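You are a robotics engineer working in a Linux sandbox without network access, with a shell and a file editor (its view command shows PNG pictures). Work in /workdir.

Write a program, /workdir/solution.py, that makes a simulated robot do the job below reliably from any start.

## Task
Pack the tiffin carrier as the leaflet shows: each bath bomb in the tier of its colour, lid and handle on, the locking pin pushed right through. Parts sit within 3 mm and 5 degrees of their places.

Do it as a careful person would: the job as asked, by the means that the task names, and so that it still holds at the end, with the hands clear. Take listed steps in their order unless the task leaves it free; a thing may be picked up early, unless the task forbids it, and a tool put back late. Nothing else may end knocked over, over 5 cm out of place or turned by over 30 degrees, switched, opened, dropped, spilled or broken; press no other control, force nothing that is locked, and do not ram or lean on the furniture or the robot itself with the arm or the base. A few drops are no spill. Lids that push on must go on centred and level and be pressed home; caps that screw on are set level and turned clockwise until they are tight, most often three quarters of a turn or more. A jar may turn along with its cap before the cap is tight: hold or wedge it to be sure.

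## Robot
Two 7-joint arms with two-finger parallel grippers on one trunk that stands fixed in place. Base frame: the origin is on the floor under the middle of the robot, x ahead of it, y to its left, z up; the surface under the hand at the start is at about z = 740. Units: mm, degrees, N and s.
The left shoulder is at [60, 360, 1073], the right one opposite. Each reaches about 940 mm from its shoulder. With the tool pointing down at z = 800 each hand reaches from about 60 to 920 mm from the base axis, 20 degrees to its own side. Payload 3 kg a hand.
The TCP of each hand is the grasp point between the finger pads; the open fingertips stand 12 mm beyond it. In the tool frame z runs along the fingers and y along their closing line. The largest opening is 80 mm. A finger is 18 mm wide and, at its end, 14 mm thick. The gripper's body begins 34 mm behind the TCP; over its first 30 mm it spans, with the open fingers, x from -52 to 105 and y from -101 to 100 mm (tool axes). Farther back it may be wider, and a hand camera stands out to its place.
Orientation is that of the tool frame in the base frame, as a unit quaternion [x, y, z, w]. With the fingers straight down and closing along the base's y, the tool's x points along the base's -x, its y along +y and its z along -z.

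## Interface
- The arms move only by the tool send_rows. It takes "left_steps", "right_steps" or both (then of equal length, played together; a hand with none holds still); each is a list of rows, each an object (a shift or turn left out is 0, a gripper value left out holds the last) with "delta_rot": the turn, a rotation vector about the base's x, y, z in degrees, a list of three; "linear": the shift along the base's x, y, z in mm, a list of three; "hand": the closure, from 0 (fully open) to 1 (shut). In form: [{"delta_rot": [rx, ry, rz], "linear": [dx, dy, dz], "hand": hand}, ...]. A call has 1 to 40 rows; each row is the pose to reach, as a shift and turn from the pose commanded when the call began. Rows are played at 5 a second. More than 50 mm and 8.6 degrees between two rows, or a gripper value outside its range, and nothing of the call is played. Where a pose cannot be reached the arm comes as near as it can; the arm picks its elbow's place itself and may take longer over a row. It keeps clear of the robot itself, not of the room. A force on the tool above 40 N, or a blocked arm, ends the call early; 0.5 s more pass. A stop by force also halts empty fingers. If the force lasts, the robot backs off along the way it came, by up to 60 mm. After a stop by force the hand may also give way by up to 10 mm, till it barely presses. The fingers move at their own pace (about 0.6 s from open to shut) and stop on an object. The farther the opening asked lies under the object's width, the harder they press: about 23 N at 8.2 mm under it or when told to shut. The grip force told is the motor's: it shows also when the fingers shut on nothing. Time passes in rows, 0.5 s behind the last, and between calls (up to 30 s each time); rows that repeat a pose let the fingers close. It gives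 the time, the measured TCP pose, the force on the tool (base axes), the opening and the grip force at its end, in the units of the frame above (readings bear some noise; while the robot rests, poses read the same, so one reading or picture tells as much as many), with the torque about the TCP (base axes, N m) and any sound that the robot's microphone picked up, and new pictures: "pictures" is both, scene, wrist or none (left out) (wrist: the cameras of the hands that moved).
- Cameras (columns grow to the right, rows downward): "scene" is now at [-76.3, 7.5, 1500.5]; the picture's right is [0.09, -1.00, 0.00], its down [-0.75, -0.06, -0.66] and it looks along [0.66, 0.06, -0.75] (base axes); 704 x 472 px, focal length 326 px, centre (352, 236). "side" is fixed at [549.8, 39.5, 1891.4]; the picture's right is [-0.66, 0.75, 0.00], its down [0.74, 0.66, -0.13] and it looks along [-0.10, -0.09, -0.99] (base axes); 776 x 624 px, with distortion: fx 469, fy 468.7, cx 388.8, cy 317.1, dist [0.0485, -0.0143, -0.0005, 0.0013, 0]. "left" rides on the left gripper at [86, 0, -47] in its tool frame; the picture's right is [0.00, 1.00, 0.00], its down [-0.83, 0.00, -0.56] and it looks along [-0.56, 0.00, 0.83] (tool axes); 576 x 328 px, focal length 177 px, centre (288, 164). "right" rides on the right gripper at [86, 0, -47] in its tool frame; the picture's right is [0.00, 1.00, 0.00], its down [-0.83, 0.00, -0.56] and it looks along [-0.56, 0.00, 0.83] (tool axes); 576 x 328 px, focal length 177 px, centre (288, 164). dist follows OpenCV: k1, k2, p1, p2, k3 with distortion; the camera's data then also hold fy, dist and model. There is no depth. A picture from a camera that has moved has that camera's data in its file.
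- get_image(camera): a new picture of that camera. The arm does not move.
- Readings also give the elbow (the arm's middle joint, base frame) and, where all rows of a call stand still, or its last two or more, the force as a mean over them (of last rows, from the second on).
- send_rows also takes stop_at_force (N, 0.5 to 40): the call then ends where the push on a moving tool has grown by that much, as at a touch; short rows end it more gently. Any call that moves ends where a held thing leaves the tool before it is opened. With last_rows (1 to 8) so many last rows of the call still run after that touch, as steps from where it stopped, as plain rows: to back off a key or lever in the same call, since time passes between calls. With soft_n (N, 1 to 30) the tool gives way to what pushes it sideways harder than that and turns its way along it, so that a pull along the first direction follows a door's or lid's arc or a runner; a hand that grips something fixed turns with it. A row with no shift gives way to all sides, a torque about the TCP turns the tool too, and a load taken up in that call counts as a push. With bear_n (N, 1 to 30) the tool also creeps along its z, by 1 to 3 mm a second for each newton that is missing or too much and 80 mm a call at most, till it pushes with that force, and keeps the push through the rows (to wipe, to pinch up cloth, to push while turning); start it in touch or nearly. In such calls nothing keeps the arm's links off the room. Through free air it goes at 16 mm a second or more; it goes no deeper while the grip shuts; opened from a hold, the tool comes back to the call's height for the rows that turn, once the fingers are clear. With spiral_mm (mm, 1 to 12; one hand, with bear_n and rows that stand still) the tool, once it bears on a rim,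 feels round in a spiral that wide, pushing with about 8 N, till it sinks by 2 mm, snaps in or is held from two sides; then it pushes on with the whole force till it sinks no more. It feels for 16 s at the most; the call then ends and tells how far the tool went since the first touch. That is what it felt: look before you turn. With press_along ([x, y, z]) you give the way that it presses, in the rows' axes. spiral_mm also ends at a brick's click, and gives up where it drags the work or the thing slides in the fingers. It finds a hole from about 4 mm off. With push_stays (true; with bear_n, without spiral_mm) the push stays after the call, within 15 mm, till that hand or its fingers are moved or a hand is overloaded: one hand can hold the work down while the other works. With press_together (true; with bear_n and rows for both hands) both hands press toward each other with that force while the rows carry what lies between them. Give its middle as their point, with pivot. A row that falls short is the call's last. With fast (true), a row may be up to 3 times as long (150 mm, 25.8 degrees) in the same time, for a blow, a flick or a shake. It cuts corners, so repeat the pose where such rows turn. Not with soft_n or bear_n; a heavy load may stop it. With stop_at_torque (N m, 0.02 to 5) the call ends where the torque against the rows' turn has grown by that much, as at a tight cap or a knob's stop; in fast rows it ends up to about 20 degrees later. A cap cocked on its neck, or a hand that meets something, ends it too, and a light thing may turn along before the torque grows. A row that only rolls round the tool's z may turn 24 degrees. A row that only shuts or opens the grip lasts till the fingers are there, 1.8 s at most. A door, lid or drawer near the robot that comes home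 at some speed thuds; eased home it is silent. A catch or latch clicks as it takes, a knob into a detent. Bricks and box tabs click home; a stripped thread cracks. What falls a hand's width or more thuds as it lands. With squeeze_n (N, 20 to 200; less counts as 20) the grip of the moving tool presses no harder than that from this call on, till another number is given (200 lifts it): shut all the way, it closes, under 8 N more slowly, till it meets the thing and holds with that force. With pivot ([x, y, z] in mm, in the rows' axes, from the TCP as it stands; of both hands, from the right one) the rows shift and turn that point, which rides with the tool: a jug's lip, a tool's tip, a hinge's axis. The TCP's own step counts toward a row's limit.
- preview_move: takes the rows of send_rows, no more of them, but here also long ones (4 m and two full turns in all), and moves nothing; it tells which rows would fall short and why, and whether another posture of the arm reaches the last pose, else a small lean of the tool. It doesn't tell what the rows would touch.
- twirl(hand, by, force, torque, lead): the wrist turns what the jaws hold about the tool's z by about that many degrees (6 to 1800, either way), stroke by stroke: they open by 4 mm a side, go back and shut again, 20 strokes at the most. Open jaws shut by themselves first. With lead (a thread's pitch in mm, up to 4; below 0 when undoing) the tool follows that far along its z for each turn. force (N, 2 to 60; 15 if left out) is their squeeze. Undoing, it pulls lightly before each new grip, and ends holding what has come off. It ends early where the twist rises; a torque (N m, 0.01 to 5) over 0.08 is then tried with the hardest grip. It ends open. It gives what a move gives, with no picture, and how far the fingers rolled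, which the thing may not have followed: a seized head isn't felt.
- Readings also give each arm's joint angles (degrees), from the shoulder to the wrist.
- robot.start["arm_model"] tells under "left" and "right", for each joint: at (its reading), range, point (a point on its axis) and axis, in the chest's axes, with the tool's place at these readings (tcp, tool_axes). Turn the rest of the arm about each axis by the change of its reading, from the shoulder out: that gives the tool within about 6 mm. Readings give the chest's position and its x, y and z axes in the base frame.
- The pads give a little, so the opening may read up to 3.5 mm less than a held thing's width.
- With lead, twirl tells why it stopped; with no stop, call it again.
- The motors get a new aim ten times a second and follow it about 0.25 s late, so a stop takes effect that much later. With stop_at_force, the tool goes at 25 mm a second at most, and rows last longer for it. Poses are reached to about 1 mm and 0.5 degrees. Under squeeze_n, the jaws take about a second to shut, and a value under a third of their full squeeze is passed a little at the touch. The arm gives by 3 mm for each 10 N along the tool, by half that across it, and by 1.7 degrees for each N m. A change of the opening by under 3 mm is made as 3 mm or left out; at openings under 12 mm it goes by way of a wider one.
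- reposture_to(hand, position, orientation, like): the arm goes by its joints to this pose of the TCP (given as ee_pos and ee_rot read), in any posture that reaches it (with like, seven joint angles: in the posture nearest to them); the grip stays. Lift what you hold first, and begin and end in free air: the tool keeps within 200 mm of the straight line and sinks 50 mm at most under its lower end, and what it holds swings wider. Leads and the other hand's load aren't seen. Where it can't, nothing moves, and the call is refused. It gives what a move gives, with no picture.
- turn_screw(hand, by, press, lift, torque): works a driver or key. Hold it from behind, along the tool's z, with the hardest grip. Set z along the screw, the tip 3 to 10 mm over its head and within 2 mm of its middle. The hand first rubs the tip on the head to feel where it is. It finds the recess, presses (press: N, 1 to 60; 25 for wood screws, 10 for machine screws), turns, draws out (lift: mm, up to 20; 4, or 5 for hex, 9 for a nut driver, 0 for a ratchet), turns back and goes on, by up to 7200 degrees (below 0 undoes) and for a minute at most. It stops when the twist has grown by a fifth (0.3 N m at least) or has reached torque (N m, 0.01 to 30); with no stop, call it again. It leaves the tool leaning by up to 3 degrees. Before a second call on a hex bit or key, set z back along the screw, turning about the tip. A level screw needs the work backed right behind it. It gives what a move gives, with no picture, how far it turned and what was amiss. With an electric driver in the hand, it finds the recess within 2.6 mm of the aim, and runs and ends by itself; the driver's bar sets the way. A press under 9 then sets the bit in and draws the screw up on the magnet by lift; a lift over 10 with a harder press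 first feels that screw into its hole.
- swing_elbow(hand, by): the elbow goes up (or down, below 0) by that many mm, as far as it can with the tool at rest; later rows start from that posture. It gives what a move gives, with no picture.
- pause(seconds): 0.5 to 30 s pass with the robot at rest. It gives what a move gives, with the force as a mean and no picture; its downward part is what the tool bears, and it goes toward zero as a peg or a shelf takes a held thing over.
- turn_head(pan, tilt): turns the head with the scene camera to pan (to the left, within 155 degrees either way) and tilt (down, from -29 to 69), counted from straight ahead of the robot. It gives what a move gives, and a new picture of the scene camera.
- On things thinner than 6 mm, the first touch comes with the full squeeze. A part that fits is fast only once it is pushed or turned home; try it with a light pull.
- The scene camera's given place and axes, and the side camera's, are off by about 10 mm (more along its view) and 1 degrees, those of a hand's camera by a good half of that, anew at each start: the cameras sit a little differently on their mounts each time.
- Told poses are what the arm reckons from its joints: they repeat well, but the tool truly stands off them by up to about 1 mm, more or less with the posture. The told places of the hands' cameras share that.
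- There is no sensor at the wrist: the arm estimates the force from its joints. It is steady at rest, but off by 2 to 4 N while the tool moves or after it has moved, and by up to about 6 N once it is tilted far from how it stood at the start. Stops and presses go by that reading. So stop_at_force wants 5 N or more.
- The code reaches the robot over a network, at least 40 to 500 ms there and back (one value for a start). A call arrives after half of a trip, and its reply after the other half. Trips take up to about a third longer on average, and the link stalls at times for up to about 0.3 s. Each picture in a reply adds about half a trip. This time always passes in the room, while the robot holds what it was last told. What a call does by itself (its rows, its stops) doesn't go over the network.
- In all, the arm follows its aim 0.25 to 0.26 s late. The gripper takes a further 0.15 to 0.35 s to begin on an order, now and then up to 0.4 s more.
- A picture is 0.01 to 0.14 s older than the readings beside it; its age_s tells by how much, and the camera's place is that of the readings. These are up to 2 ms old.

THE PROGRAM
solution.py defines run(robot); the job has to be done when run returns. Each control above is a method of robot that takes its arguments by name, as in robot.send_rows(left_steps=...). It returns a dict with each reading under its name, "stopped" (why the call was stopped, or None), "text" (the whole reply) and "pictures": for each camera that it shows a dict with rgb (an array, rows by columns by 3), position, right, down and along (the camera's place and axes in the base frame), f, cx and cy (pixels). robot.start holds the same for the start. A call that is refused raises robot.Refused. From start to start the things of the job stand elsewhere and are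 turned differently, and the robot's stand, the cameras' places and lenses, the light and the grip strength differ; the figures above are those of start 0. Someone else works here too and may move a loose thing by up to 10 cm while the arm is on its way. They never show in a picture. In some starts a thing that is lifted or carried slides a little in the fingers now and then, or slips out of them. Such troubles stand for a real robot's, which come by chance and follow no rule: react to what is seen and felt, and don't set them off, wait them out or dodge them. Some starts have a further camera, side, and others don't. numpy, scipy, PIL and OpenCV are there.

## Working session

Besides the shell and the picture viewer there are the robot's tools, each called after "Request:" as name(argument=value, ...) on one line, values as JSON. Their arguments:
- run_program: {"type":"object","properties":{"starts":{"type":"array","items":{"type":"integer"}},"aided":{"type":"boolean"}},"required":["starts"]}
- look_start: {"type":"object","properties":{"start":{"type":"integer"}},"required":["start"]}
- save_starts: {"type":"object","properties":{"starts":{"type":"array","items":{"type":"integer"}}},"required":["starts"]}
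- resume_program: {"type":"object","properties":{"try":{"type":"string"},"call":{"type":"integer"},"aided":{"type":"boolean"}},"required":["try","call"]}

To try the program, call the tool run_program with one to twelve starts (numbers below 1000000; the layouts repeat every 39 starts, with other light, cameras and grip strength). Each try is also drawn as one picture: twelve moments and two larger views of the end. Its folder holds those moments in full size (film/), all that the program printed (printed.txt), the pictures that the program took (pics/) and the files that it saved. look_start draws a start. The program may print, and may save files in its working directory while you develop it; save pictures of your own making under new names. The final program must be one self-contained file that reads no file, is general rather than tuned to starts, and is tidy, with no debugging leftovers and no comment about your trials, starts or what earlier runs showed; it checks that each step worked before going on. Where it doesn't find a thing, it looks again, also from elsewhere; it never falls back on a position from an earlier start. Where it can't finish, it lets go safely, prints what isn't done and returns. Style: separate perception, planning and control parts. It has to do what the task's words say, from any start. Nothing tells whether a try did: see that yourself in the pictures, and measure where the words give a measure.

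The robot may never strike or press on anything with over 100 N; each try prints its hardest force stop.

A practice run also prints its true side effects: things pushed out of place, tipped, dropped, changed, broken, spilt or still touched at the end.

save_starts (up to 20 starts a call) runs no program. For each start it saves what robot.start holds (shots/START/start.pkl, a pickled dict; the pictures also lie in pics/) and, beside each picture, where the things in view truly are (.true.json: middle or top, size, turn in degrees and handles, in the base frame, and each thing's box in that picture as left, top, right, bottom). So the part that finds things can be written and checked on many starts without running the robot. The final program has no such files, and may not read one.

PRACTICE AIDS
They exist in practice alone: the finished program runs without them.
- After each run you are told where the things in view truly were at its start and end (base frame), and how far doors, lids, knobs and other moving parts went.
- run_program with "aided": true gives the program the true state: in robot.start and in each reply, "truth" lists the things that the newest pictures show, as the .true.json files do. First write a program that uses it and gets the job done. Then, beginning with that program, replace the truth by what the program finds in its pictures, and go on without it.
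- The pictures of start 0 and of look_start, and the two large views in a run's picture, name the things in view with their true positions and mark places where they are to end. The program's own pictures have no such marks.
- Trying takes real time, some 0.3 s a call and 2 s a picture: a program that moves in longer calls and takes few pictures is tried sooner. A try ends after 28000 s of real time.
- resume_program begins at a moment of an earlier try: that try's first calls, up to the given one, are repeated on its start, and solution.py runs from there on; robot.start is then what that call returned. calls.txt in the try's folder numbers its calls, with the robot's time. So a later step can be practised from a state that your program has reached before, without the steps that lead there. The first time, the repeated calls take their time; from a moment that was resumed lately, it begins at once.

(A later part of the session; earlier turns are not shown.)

```bash
cd /workdir && ls -la . src dev runs | head -120 && wc -l src/*.py && cat src/a_geometry.py src/b_models.py
```

```text
.:
total 76
drwxr-xr-x  8 agent agent  4096 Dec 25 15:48 .
drwxr-xr-x 22 root  root   4096 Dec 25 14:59 ..
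drwxr-xr-x  2 agent agent  4096 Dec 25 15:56 dev
drwxr-xr-x  2 agent agent  4096 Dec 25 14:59 pics
drwxr-xr-x 20 agent agent  4096 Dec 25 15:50 runs
drwxr-xr-x 41 agent agent  4096 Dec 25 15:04 shots
-rw-r--r--  1 agent agent 41895 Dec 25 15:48 solution.py
drwxr-xr-x  2 agent agent  4096 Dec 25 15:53 src
drwxr-xr-x  3 agent agent  4096 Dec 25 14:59 start0

dev:
total 8628
drwxr-xr-x 2 agent agent    4096 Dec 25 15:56 .
drwxr-xr-x 8 agent agent    4096 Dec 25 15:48 ..
-rw-r--r-- 1 agent agent 2326267 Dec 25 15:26 a.png
-rw-r--r-- 1 agent agent 1411455 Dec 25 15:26 b.png
-rw-r--r-- 1 agent agent    3412 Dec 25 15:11 ba0.py
-rw-r--r-- 1 agent agent     293 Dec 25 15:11 cal0.pkl
-rw-r--r-- 1 agent agent     543 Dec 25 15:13 chroma.py
-rw-r--r-- 1 agent agent    1730 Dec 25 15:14 colstat.py
-rw-r--r-- 1 agent agent    2110 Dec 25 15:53 common.py
-rw-r--r-- 1 agent agent    6746 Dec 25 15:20 dimfit.py
-rw-r--r-- 1 agent agent    1292 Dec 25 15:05 e1.py
-rw-r--r-- 1 agent agent    2285 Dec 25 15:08 e2.py
-rw-r--r-- 1 agent agent    1679 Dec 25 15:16 e3.py
-rw-r--r-- 1 agent agent    2577 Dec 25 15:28 e4.py
-rw-r--r-- 1 agent agent    1951 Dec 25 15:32 e5.py
-rw-r--r-- 1 agent agent    1461 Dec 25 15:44 e6.py
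-rw-r--r-- 1 agent agent     532 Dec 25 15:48 e7.py
-rw-r--r-- 1 agent agent    2886 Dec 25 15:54 found0.pkl
-rw-r--r-- 1 agent agent    2886 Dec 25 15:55 found11.pkl
-rw-r--r-- 1 agent agent    2886 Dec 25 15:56 found16.pkl
-rw-r--r-- 1 agent agent    2886 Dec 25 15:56 found18.pkl
-rw-r--r-- 1 agent agent    2886 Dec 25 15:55 found19.pkl
-rw-r--r-- 1 agent agent    2886 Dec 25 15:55 found24.pkl
-rw-r--r-- 1 agent agent    2886 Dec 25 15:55 found27.pkl
-rw-r--r-- 1 agent agent    2886 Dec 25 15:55 found3.pkl
-rw-r--r-- 1 agent agent    2886 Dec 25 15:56 found34.pkl
-rw-r--r-- 1 agent agent    2886 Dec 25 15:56 found37.pkl
-rw-r--r-- 1 agent agent    2886 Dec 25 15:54 found4.pkl
-rw-r--r-- 1 agent agent    2886 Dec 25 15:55 found6.pkl
-rw-r--r-- 1 agent agent    2173 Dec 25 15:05 lib0.py
-rw-r--r-- 1 agent agent    1381 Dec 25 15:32 lib1.py
-rw-r--r-- 1 agent agent     765 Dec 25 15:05 list.py
-rw-r--r-- 1 agent agent 2267228 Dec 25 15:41 m0.png
-rw-r--r-- 1 agent agent 2673572 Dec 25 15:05 m1.png
-rw-r--r-- 1 agent agent    2089 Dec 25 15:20 models_dev.py
-rw-r--r-- 1 agent agent     750 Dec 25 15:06 mont.py
-rw-r--r-- 1 agent agent    1415 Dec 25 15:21 rv.py
-rw-r--r-- 1 agent agent    1400 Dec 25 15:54 t_find.py
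-rw-r--r-- 1 agent agent     522 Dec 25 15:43 t_r2.py
-rw-r--r-- 1 agent agent    1274 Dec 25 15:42 t_reach.py

runs:
total 80
drwxr-xr-x 20 agent agent 4096 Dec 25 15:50 .
drwxr-xr-x  8 agent agent 4096 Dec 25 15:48 ..
drwxr-xr-x  4 agent agent 4096 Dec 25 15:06 003_start0
drwxr-xr-x  4 agent agent 4096 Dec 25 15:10 004_start0
drwxr-xr-x  4 agent agent 4096 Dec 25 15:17 005_start0
drwxr-xr-x  4 agent agent 4096 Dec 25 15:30 006_start0
drwxr-xr-x  4 agent agent 4096 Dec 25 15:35 007_start0
drwxr-xr-x  4 agent agent 4096 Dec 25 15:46 008_start3
drwxr-xr-x  4 agent agent 4096 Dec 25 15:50 009_start0
drwxr-xr-x  4 agent agent 4096 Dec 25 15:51 009_start11
drwxr-xr-x  4 agent agent 4096 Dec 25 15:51 009_start16
drwxr-xr-x  4 agent agent 4096 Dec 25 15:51 009_start18
drwxr-xr-x  4 agent agent 4096 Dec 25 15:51 009_start19
drwxr-xr-x  4 agent agent 4096 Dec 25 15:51 009_start24
drwxr-xr-x  4 agent agent 4096 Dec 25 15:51 009_start27
drwxr-xr-x  4 agent agent 4096 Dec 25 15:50 009_start3
drwxr-xr-x  4 agent agent 4096 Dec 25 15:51 009_start34
drwxr-xr-x  4 agent agent 4096 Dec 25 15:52 009_start37
drwxr-xr-x  4 agent agent 4096 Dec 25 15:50 009_start4
drwxr-xr-x  4 agent agent 4096 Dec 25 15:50 009_start6

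src:
total 68
drwxr-xr-x 2 agent agent 4096 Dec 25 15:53 .
drwxr-xr-x 8 agent agent 4096 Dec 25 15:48 ..
-rw-r--r-- 1 agent agent 7009 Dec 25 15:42 a_geometry.py
-rw-r--r-- 1 agent agent 7803 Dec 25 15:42 b_models.py
-rw-r--r-- 1 agent agent 9454 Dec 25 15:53 c_perception.py
-rw-r--r-- 1 agent agent 9035 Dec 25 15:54 c_scene.py
-rw-r--r-- 1 agent agent 5023 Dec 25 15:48 d_kinematics.py
-rw-r--r-- 1 agent agent 8070 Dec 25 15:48 e_planning.py
-rw-r--r-- 1 agent agent 3900 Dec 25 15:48 f_control.py
  163 src/a_geometry.py
  168 src/b_models.py
  184 src/c_perception.py
  162 src/c_scene.py
   76 src/d_kinematics.py
  151 src/e_planning.py
   87 src/f_control.py
  991 total
"""Packs a tiffin carrier with two arms and their hand cameras.

Sections: geometry, models of the parts, perception, planning, control, and the job itself.
Units are mm, degrees and N. A pose is a 4 x 4 matrix.
"""
import itertools
from collections import namedtuple
from functools import cached_property, lru_cache

import cv2
import numpy as np
from numpy.linalg import inv, norm
from scipy.spatial import ConvexHull
from scipy.spatial.transform import Rotation

# ======================================================================================
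# Geometry
# ======================================================================================

X, Y, Z = np.eye(3)


def unit(v):
    v = np.asarray(v, float)
    return v / np.maximum(norm(v, axis=-1, keepdims=True), 1e-12)


def pose(position=(0, 0, 0), rotation=np.eye(3)):
    result = np.eye(4)
    result[:3, :3], result[:3, 3] = rotation, position
    return result


def shift(x=0.0, y=0.0, z=0.0):
    return pose((x, y, z))


def spin(axis, degrees=1.0):
    return pose(rotation=Rotation.from_rotvec(np.asarray(axis, float) * degrees, degrees=True).as_matrix())


def carry(frame, points):
    return np.asarray(points, float) @ frame[:3, :3].T + frame[:3, 3]


def difference(target, source):
    """The shift and the rotation vector that lead from one pose to another, as six numbers."""
    turn = Rotation.from_matrix(target[:3, :3] @ source[:3, :3].T).as_rotvec(degrees=True)
    return np.r_[target[:3, 3] - source[:3, 3], turn]


def moved(source, step):
    return pose(source[:3, 3] + step[:3], spin(step[3:])[:3, :3] @ source[:3, :3])


def bearing(direction):
    return np.degrees(np.arctan2(direction[1], direction[0]))


def angle_between(a, b):
    return np.degrees(np.arccos(np.clip(unit(a) @ unit(b), -1, 1)))


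def wrap(degrees, period=360.0):
    return (degrees + period / 2) % period - period / 2


def box(xs, ys, zs):
    return np.array(list(itertools.product(xs, ys, zs)), float)


def rod(start, end, radius, end_radius=None):
    """The corners of a cylinder or a cone's frustum."""
    start, end = np.array(start, float), np.array(end, float)
    along = unit(end - start)
    across = unit(np.cross(along, Y if abs(along[1]) < 0.9 else X))
    sides = 48 if radius > 15 else 20
    angles = np.arange(sides)[:, None] * 2 * np.pi / sides
    ring = (np.cos(angles) * across + np.sin(angles) * np.cross(along, across)) * (1 + 3.3 / sides ** 2)
    return np.vstack([start + ring * radius, end + ring * (radius if end_radius is None else end_radius)])


class Solid:
    """A convex body of one material, from which a convex hollow may be taken away."""

    def __init__(self, material, corners, hollow=None):
        self.material = material
        self.hull = ConvexHull(corners)
        self.corners = self.hull.points
        self.planes = np.unique(self.hull.equations.round(5), axis=0)
        self.hollow = None if hollow is None else Solid(material, hollow)
        self.centre = (self.corners.min(0) + self.corners.max(0)) / 2
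        self.radius = norm(self.corners - self.centre, axis=1).max()

    @cached_property
    def edges(self):
        """The edges in short pieces: each piece's two ends and the normals of its two faces."""
        hull, found = self.hull, []
        for face, neighbours in enumerate(hull.neighbors):
            for k, other in enumerate(neighbours):
                first, second = hull.equations[face, :3], hull.equations[other, :3]
                if other > face and first @ second < 0.9999:
                    start, end = self.corners[np.delete(hull.simplices[face], k)]
                    stops = np.linspace(start, end, int(norm(end - start) / 15) + 2)
                    found += [[a, b, first, second] for a, b in zip(stops, stops[1:])]
        return np.array(found).transpose(1, 0, 2)

    @cached_property
    def skin(self):
        """Points spread over the convex surface, and the normals there."""
        spacing = 3.0 if self.radius < 120 else 8.0
        points, normals = [], []
        for triangle, plane in zip(self.corners[self.hull.simplices], self.hull.equations):
            n = int(norm(triangle - np.roll(triangle, 1, 0), axis=1).max() / spacing) + 1
            i, j = np.triu_indices(n + 1)
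            points.append(np.column_stack([i, j - i, n - j]) @ triangle / n)
            normals.append(np.tile(plane[:3], (len(i), 1)))
        points, normals = np.vstack(points), np.vstack(normals)
        _, first = np.unique(np.round(points / spacing), axis=0, return_index=True)
        return points[first], normals[first]

    @cached_property
    def surface(self):
        """Points spread over the real surface, the hollow's included."""
        points = np.vstack([self.skin[0], self.corners] + ([self.hollow.skin[0]] if self.hollow else []))
        return points[self.distance(points) < 0.05]

    def distance(self, points):
        """Signed distance to the surface; off the corners it is somewhat too small."""
        outer = (points @ self.planes[:, :3].T + self.planes[:, 3]).max(-1)
        return outer if self.hollow is None else np.maximum(outer, -self.hollow.distance(points))

    def span(self, eye, rays):
        slope = rays @ self.planes[:, :3].T
        reach = -(self.planes[:, :3] @ eye + self.planes[:, 3]) / np.where(slope == 0, 1e-12, slope)
        return np.where(slope < 0, reach, -np.inf).max(1), np.where(slope < 0, np.inf, reach).min(1)

    def first_hit(self, eye, rays):
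        """How far each unit ray from the eye runs before it meets the solid."""
        result = np.full(len(rays), np.inf)
        to_centre = self.centre - eye
        near = np.flatnonzero(to_centre @ to_centre - (rays @ to_centre) ** 2 < self.radius ** 2)
        if len(near):
            enter, leave = self.span(eye, rays[near])
            if self.hollow:
                hollow_enter, hollow_leave = self.hollow.span(eye, rays[near])
                enter = np.where((hollow_enter <= enter) & (enter < hollow_leave), hollow_leave, enter)
            result[near] = np.where((enter < leave) & (enter > 0), enter, np.inf)
        return result

    def outline(self, eye, focal):
        """Points on the contour as the eye sees it, about three pixels apart, with tangents and outward normals."""
        start, end, first, second = self.edges
        sight = eye - start
        seen = ((sight * first).sum(1) > 0) != ((sight * second).sum(1) > 0)
        start, along, outward, sight = start[seen], (end - start)[seen], unit(first + second)[seen], sight[seen]
        pixels = norm(np.cross(along, unit(sight)), axis=1) * focal / norm(sight + along / -2, axis=1)
        counts = np.diff(np.round(np.cumsum(np.r_[0, np.minimum(pixels / 3, 60)]))).astype(int)
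        edge = np.repeat(np.arange(len(counts)), counts)
        fraction = (np.arange(len(edge)) - (np.cumsum(counts) - counts)[edge] + 0.5) / counts[edge]
        return start[edge] + along[edge] * fraction[:, None], unit(along[edge]), outward[edge]



# ======================================================================================
# Models of the parts and of the hands
# ======================================================================================

TABLE = 740.0
COLOURS = ("green", "yellow", "pink", "blue")  # the leaflet's order, from the bottom up
HANDS = ("left", "right")
DOWN = spin(Y, 180)  # the tool, pointing straight down
FINGER_REACH = 12.0  # of the fingertips beyond the TCP

# Heights above each part's own underside.
TIER_FLOOR, TIER_RIM, TIER_FOOT, LUG_BOTTOM = 7.0, 38.0, 4.0, 22.5
FRAME_RIM, UPRIGHT_TOP, UPRIGHT_HOLE = 9.8, 187.7, 177.5
SOCKET_WINDOW, GRIP_AXIS = 12.5, 67.3
BOMB_TOP = 22.0
# Along the pin, whose origin is where the head meets the shaft.
SOCKET_FACE, SHAFT = 53.0, 119.0

Grasp = namedtuple("Grasp", "tool width opening release cost")
Grasp.__doc__ = "The tool's pose on a part, the part's width there, the openings before and after, and a handicap."


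class Thing:
    """A rigid thing. Its pose is told in its parent: the base frame (None), a hand (its name) or another thing."""

    def __init__(self, name, solids, stances=(np.eye(4),), symmetry=360, grasps=()):
        self.name, self.solids, self.grasps = name, solids, grasps
        self.stances = stances  # the ways it may lie about, each as its pose over a point of the table
        self.symmetry = symmetry  # the least turn about the vertical that leaves it looking the same; 0 if round
        self.pose = self.parent = None

    def __repr__(self):
        return self.name

    @property
    def lineage(self):
        """The thing itself, what it rests on or hangs in, and so on outward."""
        return [self] + (self.parent.lineage if isinstance(self.parent, Thing) else [self.parent])

    @property
    def known(self):
        return all(thing.pose is not None for thing in self.lineage[:-1])

    @property
    def holder(self):
        return self.lineage[-1]

    def parent_pose(self, tools):
        if isinstance(self.parent, Thing):
            return self.parent.placed(tools)
        return np.eye(4) if self.parent is None else tools[self.parent]

    def placed(self, tools):
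        """Its pose in the base frame, with the hands at the given poses."""
        return self.parent_pose(tools) @ self.pose

    def put(self, placed, parent, tools):
        self.parent = parent
        self.pose = inv(self.parent_pose(tools)) @ placed

    @cached_property
    def corners(self):
        return np.vstack([solid.corners for solid in self.solids])

    @cached_property
    def cloud(self):
        return np.vstack([solid.surface for solid in self.solids])


def mirrored(material, corners, axes="x"):
    """The solid and its mirror images across the named axes."""
    signs = [(1, -1) if axis in axes else (1,) for axis in "xyz"]
    return [Solid(material, corners * sign) for sign in itertools.product(*signs)]


def disc(bottom, top, radius, top_radius=None):
    return rod(Z * bottom, Z * top, radius, top_radius)


def from_above(point, yaw=0, tilt=0):
    """The tool at a point, turned about the vertical, and tilted about its closing line toward its camera."""
    return pose(point) @ spin(Z, yaw) @ spin(Y, -tilt) @ DOWN


def make_bomb(colour):
    # Only its top is gripped, for the fingers have little room inside the tier.
    grasps = [Grasp(from_above(Z * (BOMB_TOP - 7 + FINGER_REACH), yaw), 47.3, 62, 52, 0) for yaw in range(0, 360, 20)]
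    return Thing(f"{colour} bath bomb", [Solid(colour, disc(0, 20.5, 25, 23.6))], symmetry=0, grasps=grasps)


def make_tier(colour):
    cup = Solid(colour, disc(TIER_FOOT, TIER_RIM, 44), hollow=disc(TIER_FLOOR, 60, 40.8))
    lug = np.vstack([box((42.6, 54), (7.8, 11.1), (LUG_BOTTOM + 4, 34)), box((42.6, 54), (10.7, 11.1), (LUG_BOTTOM,))])
    # The wall is pinched between the lugs, with the fingertips above the bath bomb.
    grasps = [Grasp(from_above((0, side * 42.2, TIER_RIM - 7 + FINGER_REACH), yaw), 3.5, 16, 10, 0)
              for side in (1, -1) for yaw in (0, 180)]
    solids = [cup, Solid(colour, disc(0, TIER_FOOT, 39.5)), *mirrored("brass", lug, "xy")]
    return Thing(f"{colour} tier", solids, symmetry=180, grasps=grasps)


def make_frame():
    base = Solid("brass", disc(0, FRAME_RIM, 44), hollow=disc(4, 20, 40.8))
    upright = np.vstack([box((45.8, 49.2), (-6.6, 6.6), (0, 182)), box((46, 49), (-3.8, 3.8), (UPRIGHT_TOP,))])
    return Thing("frame", [base, *mirrored("brass", upright)], symmetry=180)


def make_lid():
    dome = Solid("white", np.vstack([disc(TIER_FOOT, 6.7, 44), disc(6.7, 14, 30, 12)]))
    solids = [dome, Solid("white", disc(0, TIER_FOOT, 39.5)), Solid("brass", disc(14, 28, 10))]
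    grasps = [Grasp(from_above(Z * 29.5, yaw), 19, 36, 30, 0) for yaw in range(0, 360, 20)]
    return Thing("lid", solids, symmetry=0, grasps=grasps)


def make_handle():
    solids = [Solid("grip", rod((-27.5, 0, GRIP_AXIS), (27.5, 0, GRIP_AXIS), 7.7))]
    solids += mirrored("brass", box((42, SOCKET_FACE), (-10.4, 10.4), (0, 27.1)))
    bend = [(32 + 15.5 * np.cos(a), 0, GRIP_AXIS - 15.5 * (1 - np.sin(a))) for a in np.radians([0, 30, 60, 90])]
    bow = [(47.5, 0, 27.1), *bend, (26.5, 0, GRIP_AXIS)]
    for start, end in zip(bow, bow[1:]):
        solids += mirrored("brass", rod(start, end, 2.8))
    grasps = [Grasp(from_above(Z * (GRIP_AXIS + 2), yaw, tilt), 14.5, 36, 30, abs(tilt) / 20)
              for yaw in (0, 180) for tilt in (0, -15, 15, -30, 30)]
    # A handle that lies on its side is taken slantwise by a socket, so that the same grip can set it upright.
    grasps += [Grasp(from_above((side * 47.5, 0, 20), yaw, tilt) @ shift(z=-3), 10, 24, 18, 4)
               for side in (1, -1) for yaw in (90, -90) for tilt in (-55, -45, -35, 35, 45, 55)]
    lying = [shift(0, side * 35, 10.4) @ spin(X, side * 92.5) for side in (1, -1)]
    return Thing("handle", solids, stances=[np.eye(4), shift(z=8), lying[0]], symmetry=360, grasps=grasps)


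def make_pin():
    solids = [Solid("red", rod(X * -19.5, X * 0, 6.9)), Solid("steel", rod(X * 0, X * (SHAFT - 5), 2.3)),
              Solid("steel", rod(X * (SHAFT - 5), X * SHAFT, 2.3, 1.1))]
    grasps = [Grasp(from_above((-13 - lift * 0.3, 0, lift), yaw, tilt if yaw == 0 else -tilt), 13, 28, 24,
                    lift / 4 + abs(tilt - 30) / 15)
              for lift in (3, 6, 9.5) for yaw in (0, 180) for tilt in (20, 25, 30, 35, 45)]
    return Thing("locking pin", solids, stances=[shift(z=22.1), shift(z=6.6) @ spin(Y, 2.2)], grasps=grasps)


def make_rest():
    blocks = [box((x - 4, x + 4), (-33, -13), (8, 24)) for x in (-30, 45)]
    return Thing("handle rest", [Solid("wood", corners) for corners in [box((-65, 65), (-37.5, 37.5), (0, 8)), *blocks]])


def make_leaflet():
    sheet = np.vstack([box((-210, 210), (0, 4), (0,)), box((-210, 210), (152, 156), (266,))])
    return Thing("leaflet", [Solid("paper", sheet)])


@lru_cache(None)
def fingers(opening):
    tip = box((-9, 9), (0, 13.2), (-7, FINGER_REACH))
    root = np.vstack([box((-9, 9), (0, 14), (-7,)), box((-10.5, 10.5), (0, 26.5), (-36, -20))])
    return [solid for corners in (tip, root) for solid in mirrored("hand", corners + Y * opening / 2, "y")]


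PALM = [Solid("hand", corners) for corners in (
    np.vstack([box((-18, 18), (-103, 103), (-34,)), box((-31, 31), (-103, 103), (-100, -92))]),  # body
    box((-52, -20), (-16, 16), (-85, -45)),  # connector
    np.vstack([box((74, 93), (-14, 14), (-48,)), box((74, 108), (-14, 14), (-83, -66))]),  # camera
    np.vstack([box((25,), (-10, 10), (-108, -85)), box((85,), (-10, 10), (-85, -62))]),  # its stalk
    np.vstack([disc(-160, -100, 45), box((-30, 30), (-97, 60), (-150, -112))]),  # flange
    disc(-295, -160, 46))]  # wrist


def hand_solids(opening):
    return fingers(round(opening)) + PALM
```

```bash
cd /workdir && cat src/c_perception.py src/c_scene.py
```

```text
# ======================================================================================
# Perception
# ======================================================================================

# Each material's hues, as (log red/green, log green/blue) less the table's own.
PALETTE = {
    "table": [(0.0, 0.0)],
    "green": [(-0.91, 0.13), (-0.68, 0.0)],
    "blue": [(-0.72, -0.66), (-0.55, -0.53)],
    "pink": [(0.5, -0.55), (0.25, -0.46)],
    "brass": [(-0.1, 0.46), (0.15, 0.5), (-0.05, 0.8)],
    "red": [(0.75, -0.45), (1.0, -0.4)],
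    "grip": [(0.2, -0.12), (0.35, -0.1)],
    "white": [(-0.26, -0.23)],
    "wood": [(-0.03, 0.17)],
}
LOOKS_LIKE = {"yellow": "brass", "steel": "white", "paper": "white"}
CONFUSED_WITH = {"pink": ("red",), "brass": ("wood",)}


def sample(image, pixels, border=0.0):
    """The image's values at pixel positions of any shape, interpolated."""
    flat = pixels.reshape(-1, 2).astype(np.float32)
    width = 1024
    grid = np.zeros((-(-len(flat) // width) * width, 2), np.float32)
    grid[:len(flat)] = flat
    values = cv2.remap(image, grid.reshape(-1, width, 2), None, cv2.INTER_LINEAR, borderValue=(border,) * 3)
    return values.reshape((-1,) + image.shape[2:])[:len(flat)].reshape(pixels.shape[:-1] + image.shape[2:])


class Eye:
    """What is known of one hand's camera: how it really sits on its mount, and how it shows the table's colour."""

    def __init__(self):
        self.correction = np.eye(4)
        self.table_hues = []


class View:
    """One picture of a hand's camera, with the state of both hands at that moment."""

    def __init__(self, picture, eye, hand, tools, openings):
        axes = np.column_stack([picture["right"], picture["down"], picture["along"]])
        self.told = pose(picture["position"], Rotation.from_matrix(axes).as_matrix())
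        self.focal, self.middle = picture["f"], np.array([picture["cx"], picture["cy"]]) - 0.5
        self.rgb = np.asarray(picture["rgb"], np.float32)
        self.eye, self.hand, self.tools, self.openings = eye, hand, tools, openings
        self.maps = {}
        logs = np.log(cv2.GaussianBlur(self.rgb, (0, 0), 0.7) + 4)
        self.hue = logs[..., :2] - logs[..., 1:]
        if len(eye.table_hues) < 6:
            brown = self.hue[(np.abs(self.hue - (0.36, 0.32)) < 0.22).all(-1)]
            if len(brown) > 0.15 * self.hue[..., 0].size:
                eye.table_hues.append(np.median(brown, 0))

    @property
    def camera(self):
        return self.told @ self.eye.correction

    def place(self, thing):
        return thing.placed(self.tools)

    def project(self, points):
        return self.pixels(carry(inv(self.camera), points))

    def pixels(self, local):
        pixels = local[..., :2] / np.maximum(local[..., 2:], 1.0) * self.focal + self.middle
        return np.where(local[..., 2:] > 10, pixels, -1e3)

    def rays(self, pixels):
        flat = np.column_stack([(pixels - self.middle) / self.focal, np.ones(len(pixels))])
        return unit(flat @ self.camera[:3, :3].T)

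    @cached_property
    def open_sight(self):
        """1 where the picture isn't covered by the camera's own hand."""
        mask = np.ones(self.rgb.shape[:2], np.float32)
        for solid in fingers(round(self.openings[self.hand])):
            outline = cv2.convexHull(self.project(carry(self.tools[self.hand], solid.corners)).astype(np.int32))
            cv2.fillConvexPoly(mask, outline, 0.0)
        mask[-16:] = 0
        return cv2.erode(mask, np.ones((5, 5)), borderValue=0)

    @cached_property
    def palette_gaps(self):
        hue = self.hue - np.median(self.eye.table_hues or [(0.3, 0.32)], 0).astype(np.float32)
        red, blue = cv2.split(hue)
        return {name: np.minimum.reduce([cv2.magnitude(red - a, blue - b) for a, b in hues])
                for name, hues in PALETTE.items()}

    def material(self, name):
        """How much each pixel looks like the material, from 0 to 1."""
        name = LOOKS_LIKE.get(name, name)
        if name not in self.maps:
            ignored = {name, *CONFUSED_WITH.get(name, ())}
            rival = np.minimum.reduce([gap for other, gap in self.palette_gaps.items() if other not in ignored])
            self.maps[name] = np.clip(0.5 + (rival - self.palette_gaps[name]) / 0.2, 0, 1) * self.open_sight
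        return self.maps[name]

    def trace(self, pixels, things):
        """The range and the material of what the models put at each pixel."""
        rays, eye = self.rays(pixels), self.camera[:3, 3]
        ranges, materials = np.full(len(rays), np.inf), np.full(len(rays), "", "U8")
        bodies = [(thing.solids, self.place(thing)) for thing in things]
        bodies += [(hand_solids(self.openings[hand]), tool) for hand, tool in self.tools.items() if hand != self.hand]
        for solids, frame in bodies:
            local_eye, local_rays = carry(inv(frame), eye), rays @ frame[:3, :3]
            for solid in solids:
                hits = solid.first_hit(local_eye, local_rays)
                materials[hits < ranges] = LOOKS_LIKE.get(solid.material, solid.material)
                ranges = np.minimum(ranges, hits)
        return ranges, materials


class Contour:
    """The stretches of a thing's outline that one view should show against some other material."""

    def __init__(self, view, thing, things):
        self.view, self.thing = view, thing
        frame, camera = view.place(thing), view.camera
        pieces = [solid.outline(carry(inv(frame), camera[:3, 3]), view.focal) for solid in thing.solids]
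        local, tangents, outward = (np.vstack(part) for part in zip(*pieces))
        materials = np.repeat([LOOKS_LIKE.get(s.material, s.material) for s in thing.solids], [len(p[0]) for p in pieces])
        points = carry(frame, local)
        pixels = view.project(points)
        along = unit(view.project(carry(frame, local + 0.1 * tangents)) - pixels)
        normals = along[:, ::-1] * (1, -1)
        normals *= np.sign(((view.project(carry(frame, local + 0.1 * outward)) - pixels) * normals).sum(1))[:, None]
        keep = np.flatnonzero(sample(view.open_sight, pixels) > 0.99) if len(pixels) else []
        if len(keep):
            own_range = norm(points[keep] - camera[:3, 3], axis=1)
            probes = np.vstack([pixels[keep] + reach * normals[keep] for reach in (-0.4, 1.0, 2.5)])
            ranges, seen = (v.reshape(3, -1) for v in view.trace(probes, things))
            in_front = ranges < own_range - 4
            visible = (seen[0] == materials[keep]) & ~(in_front[0] & in_front[1])
            keep = keep[visible & (seen[1:] != materials[keep]).all(0) & ~in_front[1:].any(0)]
        self.local, self.normals, self.materials = local[keep], normals[keep], materials[keep]

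    def __len__(self):
        return len(self.local)

    def contrast(self, pixels, reach):
        """How much more the inner side of each outline point looks like its material than the outer side."""
        result = np.zeros(pixels.shape[:-1], np.float32)
        for name in np.unique(self.materials):
            mine, image = self.materials == name, self.view.material(name)
            at, step = pixels[..., mine, :], self.normals[mine] * reach
            result[..., mine] = sample(image, at - step) - sample(image, at + step)
        return result

    def measure(self, reach):
        """Looks across the outline for the picture's edge. Gives its offset in pixels, and a weight."""
        pixels = self.view.project(carry(self.view.place(self.thing), self.local))
        steps = np.arange(-reach - 1.5, reach + 1.6, 0.5)
        line = pixels[:, None] + steps[:, None] * self.normals[:, None]
        sideways = self.normals[:, None, ::-1] * (1, -1)
        colours = sum(sample(self.view.rgb, line + k * sideways) for k in (-1, 0, 1)) / 3
        slopes = (colours[:, 4:] + colours[:, 3:-1] - colours[:, 1:-3] - colours[:, :-4]) / 2
        slopes /= colours.mean(1, keepdims=True) + 12
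        shade = slopes.mean(-1)
        strength = np.sqrt(((slopes - shade[..., None]) ** 2).sum(-1) + (0.5 * shade) ** 2)
        likeness = self.contrast(line[:, 2:-2].transpose(1, 0, 2), 1.5).T
        left, peak, right = strength[:, :-2], strength[:, 1:-1], strength[:, 2:]
        weights = (peak >= left) * (peak > right) * np.clip(peak / 0.08, 0, 1) * np.clip(likeness[:, 1:-1] * 2, 0, 1)
        best = (weights * np.sqrt(peak) / (1 + (steps[3:-3] / reach) ** 2)).argmax(1)
        left, peak, right, weights = (v[np.arange(len(best)), best] for v in (left, peak, right, weights))
        fine = np.clip(0.25 * (right - left) / np.maximum(2 * peak - left - right, 1e-6), -0.25, 0.25)
        return steps[3:-3][best] + fine, weights

    def gradients(self):
        """The outline points in the base frame, and the pixels that each moves outward per mm along the base's axes."""
        camera = self.view.camera
        points = carry(self.view.place(self.thing), self.local)
        local = carry(inv(camera), points)
        depth_part = -(self.normals * local[:, :2]).sum(1) / local[:, 2]
        return points, (np.column_stack([self.normals, depth_part]) * self.view.focal / local[:, 2:]) @ camera[:3, :3].T


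def levers(points, gradients, frame, origin):
    """Pixels per mm and per degree of a motion about the origin, in the axes of the frame."""
    turning = np.radians(np.cross(points - origin, gradients))
    return np.hstack([gradients @ frame[:3, :3], turning @ frame[:3, :3]])


# How far a fit may move a thing, in mm and degrees along and about its parent's axes.
STANDING = np.array([4, 4, 0.05, 0.02, 0.02, 4])
LOOSE = np.array([3, 3, 3, 3, 3, 3])


class Scene:
    """All things of the job, and the means to find them and to measure their poses in pictures."""

    def __init__(self):
        self.frame, self.lid, self.handle, self.pin = make_frame(), make_lid(), make_handle(), make_pin()
        self.rest, self.leaflet = make_rest(), make_leaflet()
        self.tiers, self.bombs = [make_tier(c) for c in COLOURS], [make_bomb(c) for c in COLOURS]
        self.parts = [*self.tiers, *self.bombs, self.lid, self.frame, self.handle, self.pin]
        self.things = [*self.parts, self.rest, self.leaflet]

    def known(self):
        return [thing for thing in self.things if thing.known]

    def slack(self, thing):
        return STANDING if thing.parent is None and len(thing.stances) == 1 else LOOSE

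    def fit(self, views, things, reaches=(4, 2.5, 1.5), calibrate=False):
        """Moves the things till their outlines lie on the pictures' edges; with calibrate the cameras' mounts, too.

        Every picture but the last is allowed a small error of its arm's pose."""
        eyes = list({view.eye for view in views}) if calibrate else []
        slots = {item: 6 * k + np.arange(6) for k, item in enumerate([*things, *eyes, *views])}
        spreads = [self.slack(thing) for thing in things] + [np.repeat((6.0, 0.7), 3)] * len(eyes)
        spreads += [np.repeat((0.35, 0.05), 3) * (1e-3 if view is views[-1] and not calibrate else 1) for view in views]
        stiffness, total = np.concatenate(spreads) ** -2.0, np.zeros(6 * len(slots))
        for thing in things:
            if self.slack(thing) is STANDING:
                thing.pose = shift(*thing.pose[:2, 3], TABLE) @ spin(Z, bearing(thing.pose[:, 0]))
        for reach in reaches:
            terms = []
            for view, thing in itertools.product(views, things):
                contour = Contour(view, thing, self.known())
                if len(contour) >= 5:
                    terms.append(self.linearised(contour, reach, slots))
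            step = np.zeros_like(total)
            for tolerance in (reach, reach / 2, reach / 3, reach / 4):
                matrix, pull = np.diag(stiffness), -stiffness * total
                for columns, slopes, offsets, weights in terms:
                    weights = weights / (1 + ((offsets - slopes @ step[columns]) / tolerance) ** 2) / 0.6 ** 2
                    matrix[np.ix_(columns, columns)] += slopes.T @ (slopes * weights[:, None])
                    pull[columns] += slopes.T @ (weights * offsets)
                step = np.linalg.solve(matrix, pull)
            for thing in things:
                thing.pose = moved(thing.pose, step[slots[thing]])
            for eye in eyes:
                eye.correction = moved(eye.correction, step[slots[eye]])
            total += step
            for view in views:
                total[slots[view]] = 0

    @staticmethod
    def linearised(contour, reach, slots):
        """A contour's offsets from the picture's edges, and how they change with the unknowns that bear on them."""
        view, thing = contour.view, contour.thing
        points, gradients = contour.gradients()
        blocks = {thing: levers(points, gradients, thing.parent_pose(view.tools), view.place(thing)[:3, 3])}
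        if view.eye in slots:
            blocks[view.eye] = -levers(points, gradients, view.told, view.camera[:3, 3])
        if thing.holder != view.hand:
            blocks[view] = -levers(points, gradients, np.eye(4), view.camera[:3, 3])
        return np.concatenate([slots[item] for item in blocks]), np.hstack(list(blocks.values())), *contour.measure(reach)

    def support(self, views, thing, tolerance=1.3):
        """The share of the thing's visible outline that lies on edges of the pictures, and that outline's length."""
        hits = length = 0
        for view in views:
            contour = Contour(view, thing, self.known())
            if len(contour):
                offsets, weights = contour.measure(max(2, tolerance))
                hits, length = hits + ((np.abs(offsets) < tolerance) & (weights > 0.25)).sum(), length + len(contour)
        return hits / (length + 5), length

    def find(self, views, thing, around=None, radius=150):
        """Seeks a thing on the table, everywhere or near a point. Leaves it at the best match; gives the support."""
        thing.parent = None
        matches = sorted((climb(views, thing, start) for start in sightings(views, thing, around, radius)),
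                         key=lambda match: -match[0])
        best = (0.0, 0.0, None)
        for score, thing.pose in matches[:3]:
            if score > 0.6 * matches[0][0]:
                self.fit(views, [thing], (6, 4, 2.5))
                share = self.support(views, thing, 2)[0]
                best = max(best, (share * score, share, thing.pose), key=lambda match: match[0])
        thing.pose = best[2]
        return best[1]


@lru_cache(None)
def probes(thing):
    """For each material of a thing, points just inside and well outside its edges, with weights of either sign."""
    groups, rng = {}, np.random.default_rng(0)
    for solid in thing.solids:
        start, end, first, second = solid.edges
        pick = rng.choice(len(start), 200, p=norm(end - start, axis=1) / norm(end - start, axis=1).sum())
        middle, outward = (start + end)[pick] / 2, unit(first + second)[pick]
        depth = np.clip(0.25 * solid.radius, 5, 25)
        inner = middle - outward * min(0.4 * thickness(solid), depth)
        outer = middle + outward * depth
        free = np.min([part.distance(outer) for part in thing.solids if part.material == solid.material], 0) > depth / 2
        count = int(np.clip(solid.radius * 1.2, 8, 70))
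        groups.setdefault(solid.material, []).append(np.stack([inner[free][:count], outer[free][:count]], 1))
    pairs = {material: np.vstack(group) for material, group in groups.items()}
    shares = unit([len(pair) ** 0.25 for pair in pairs.values()]) ** 2
    return [(material, pair.reshape(-1, 3), np.tile((1, -1), len(pair)) * share / len(pair))
            for (material, pair), share in zip(pairs.items(), shares)]


def thickness(solid):
    return np.ptp(solid.corners @ solid.planes[:, :3].T, axis=0).min()


def resemblance(views, thing, poses):
    """For each pose, how much more the thing's inside than its surroundings look like its materials."""
    total = np.zeros(len(poses))
    for view in views:
        frames = (inv(view.camera) @ thing.parent_pose(view.tools) @ poses).astype(np.float32)
        for material, points, weights in probes(thing):
            local = points.astype(np.float32) @ frames[:, :3, :3].transpose(0, 2, 1) + frames[:, None, :3, 3]
            total += sample(view.material(material), view.pixels(local)) @ weights
    return total


def sightings(views, thing, around, radius):
    """Yields a pose for each spot of the table over which the pictures show the thing's main material."""
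    mark, cell = thing.solids[0], 5.0
    grid = np.mgrid[150:1150:cell, -650:750:cell].transpose(1, 2, 0)
    for stance in thing.stances:
        centre = carry(stance, mark.centre)
        points = np.dstack([grid, np.full(grid.shape[:2], TABLE + centre[2])])
        pixels = [view.project(points) for view in views]
        votes = sum(sample(view.material(mark.material), at) for view, at in zip(views, pixels))
        votes /= sum(sample(view.open_sight, at) for view, at in zip(views, pixels)) + 0.5
        size = 0.5 * mark.radius / cell
        votes = cv2.GaussianBlur(votes, (0, 0), size) - cv2.GaussianBlur(votes, (0, 0), 2 * size)
        if around is not None:
            votes[norm(grid - around[:2], axis=-1) > radius] = 0
        peaks = (votes == cv2.dilate(votes, np.ones((7, 7)))) & (votes > max(0.3 * votes.max(), 0.01))
        for spot in grid[peaks][np.argsort(-votes[peaks])[:4]]:
            yield shift(*(spot - centre[:2]), TABLE) @ stance


def climb(views, thing, start):
    """A random search that shifts and turns a pose on the table toward more resemblance."""
    rng, poses, mark = np.random.default_rng(0), start[None], thing.solids[0]
    for scale in (1, 0.7, 0.5, 0.3, 0.15):
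        count = 240 if thing.symmetry else 50
        trials = poses[rng.integers(len(poses), size=count)]
        yaws = np.where(rng.random(count) < scale, rng.uniform(0, 360, count), rng.normal(0, 10 * scale, count))
        centres = trials[:, :3] @ (*mark.centre, 1)
        centres[:, :2] += rng.normal(0, scale * (4 + 0.15 * mark.radius), (count, 2))
        trials[:, :3, :3] = Rotation.from_rotvec(np.outer(yaws, Z), degrees=True).as_matrix() @ trials[:, :3, :3]
        trials[:, :3, 3] = centres - trials[:, :3, :3] @ mark.centre
        trials = np.vstack([poses, trials])
        scores = resemblance(views, thing, trials)
        poses = trials[np.argsort(-scores)[:8]]
    return scores.max(), poses[0]
```

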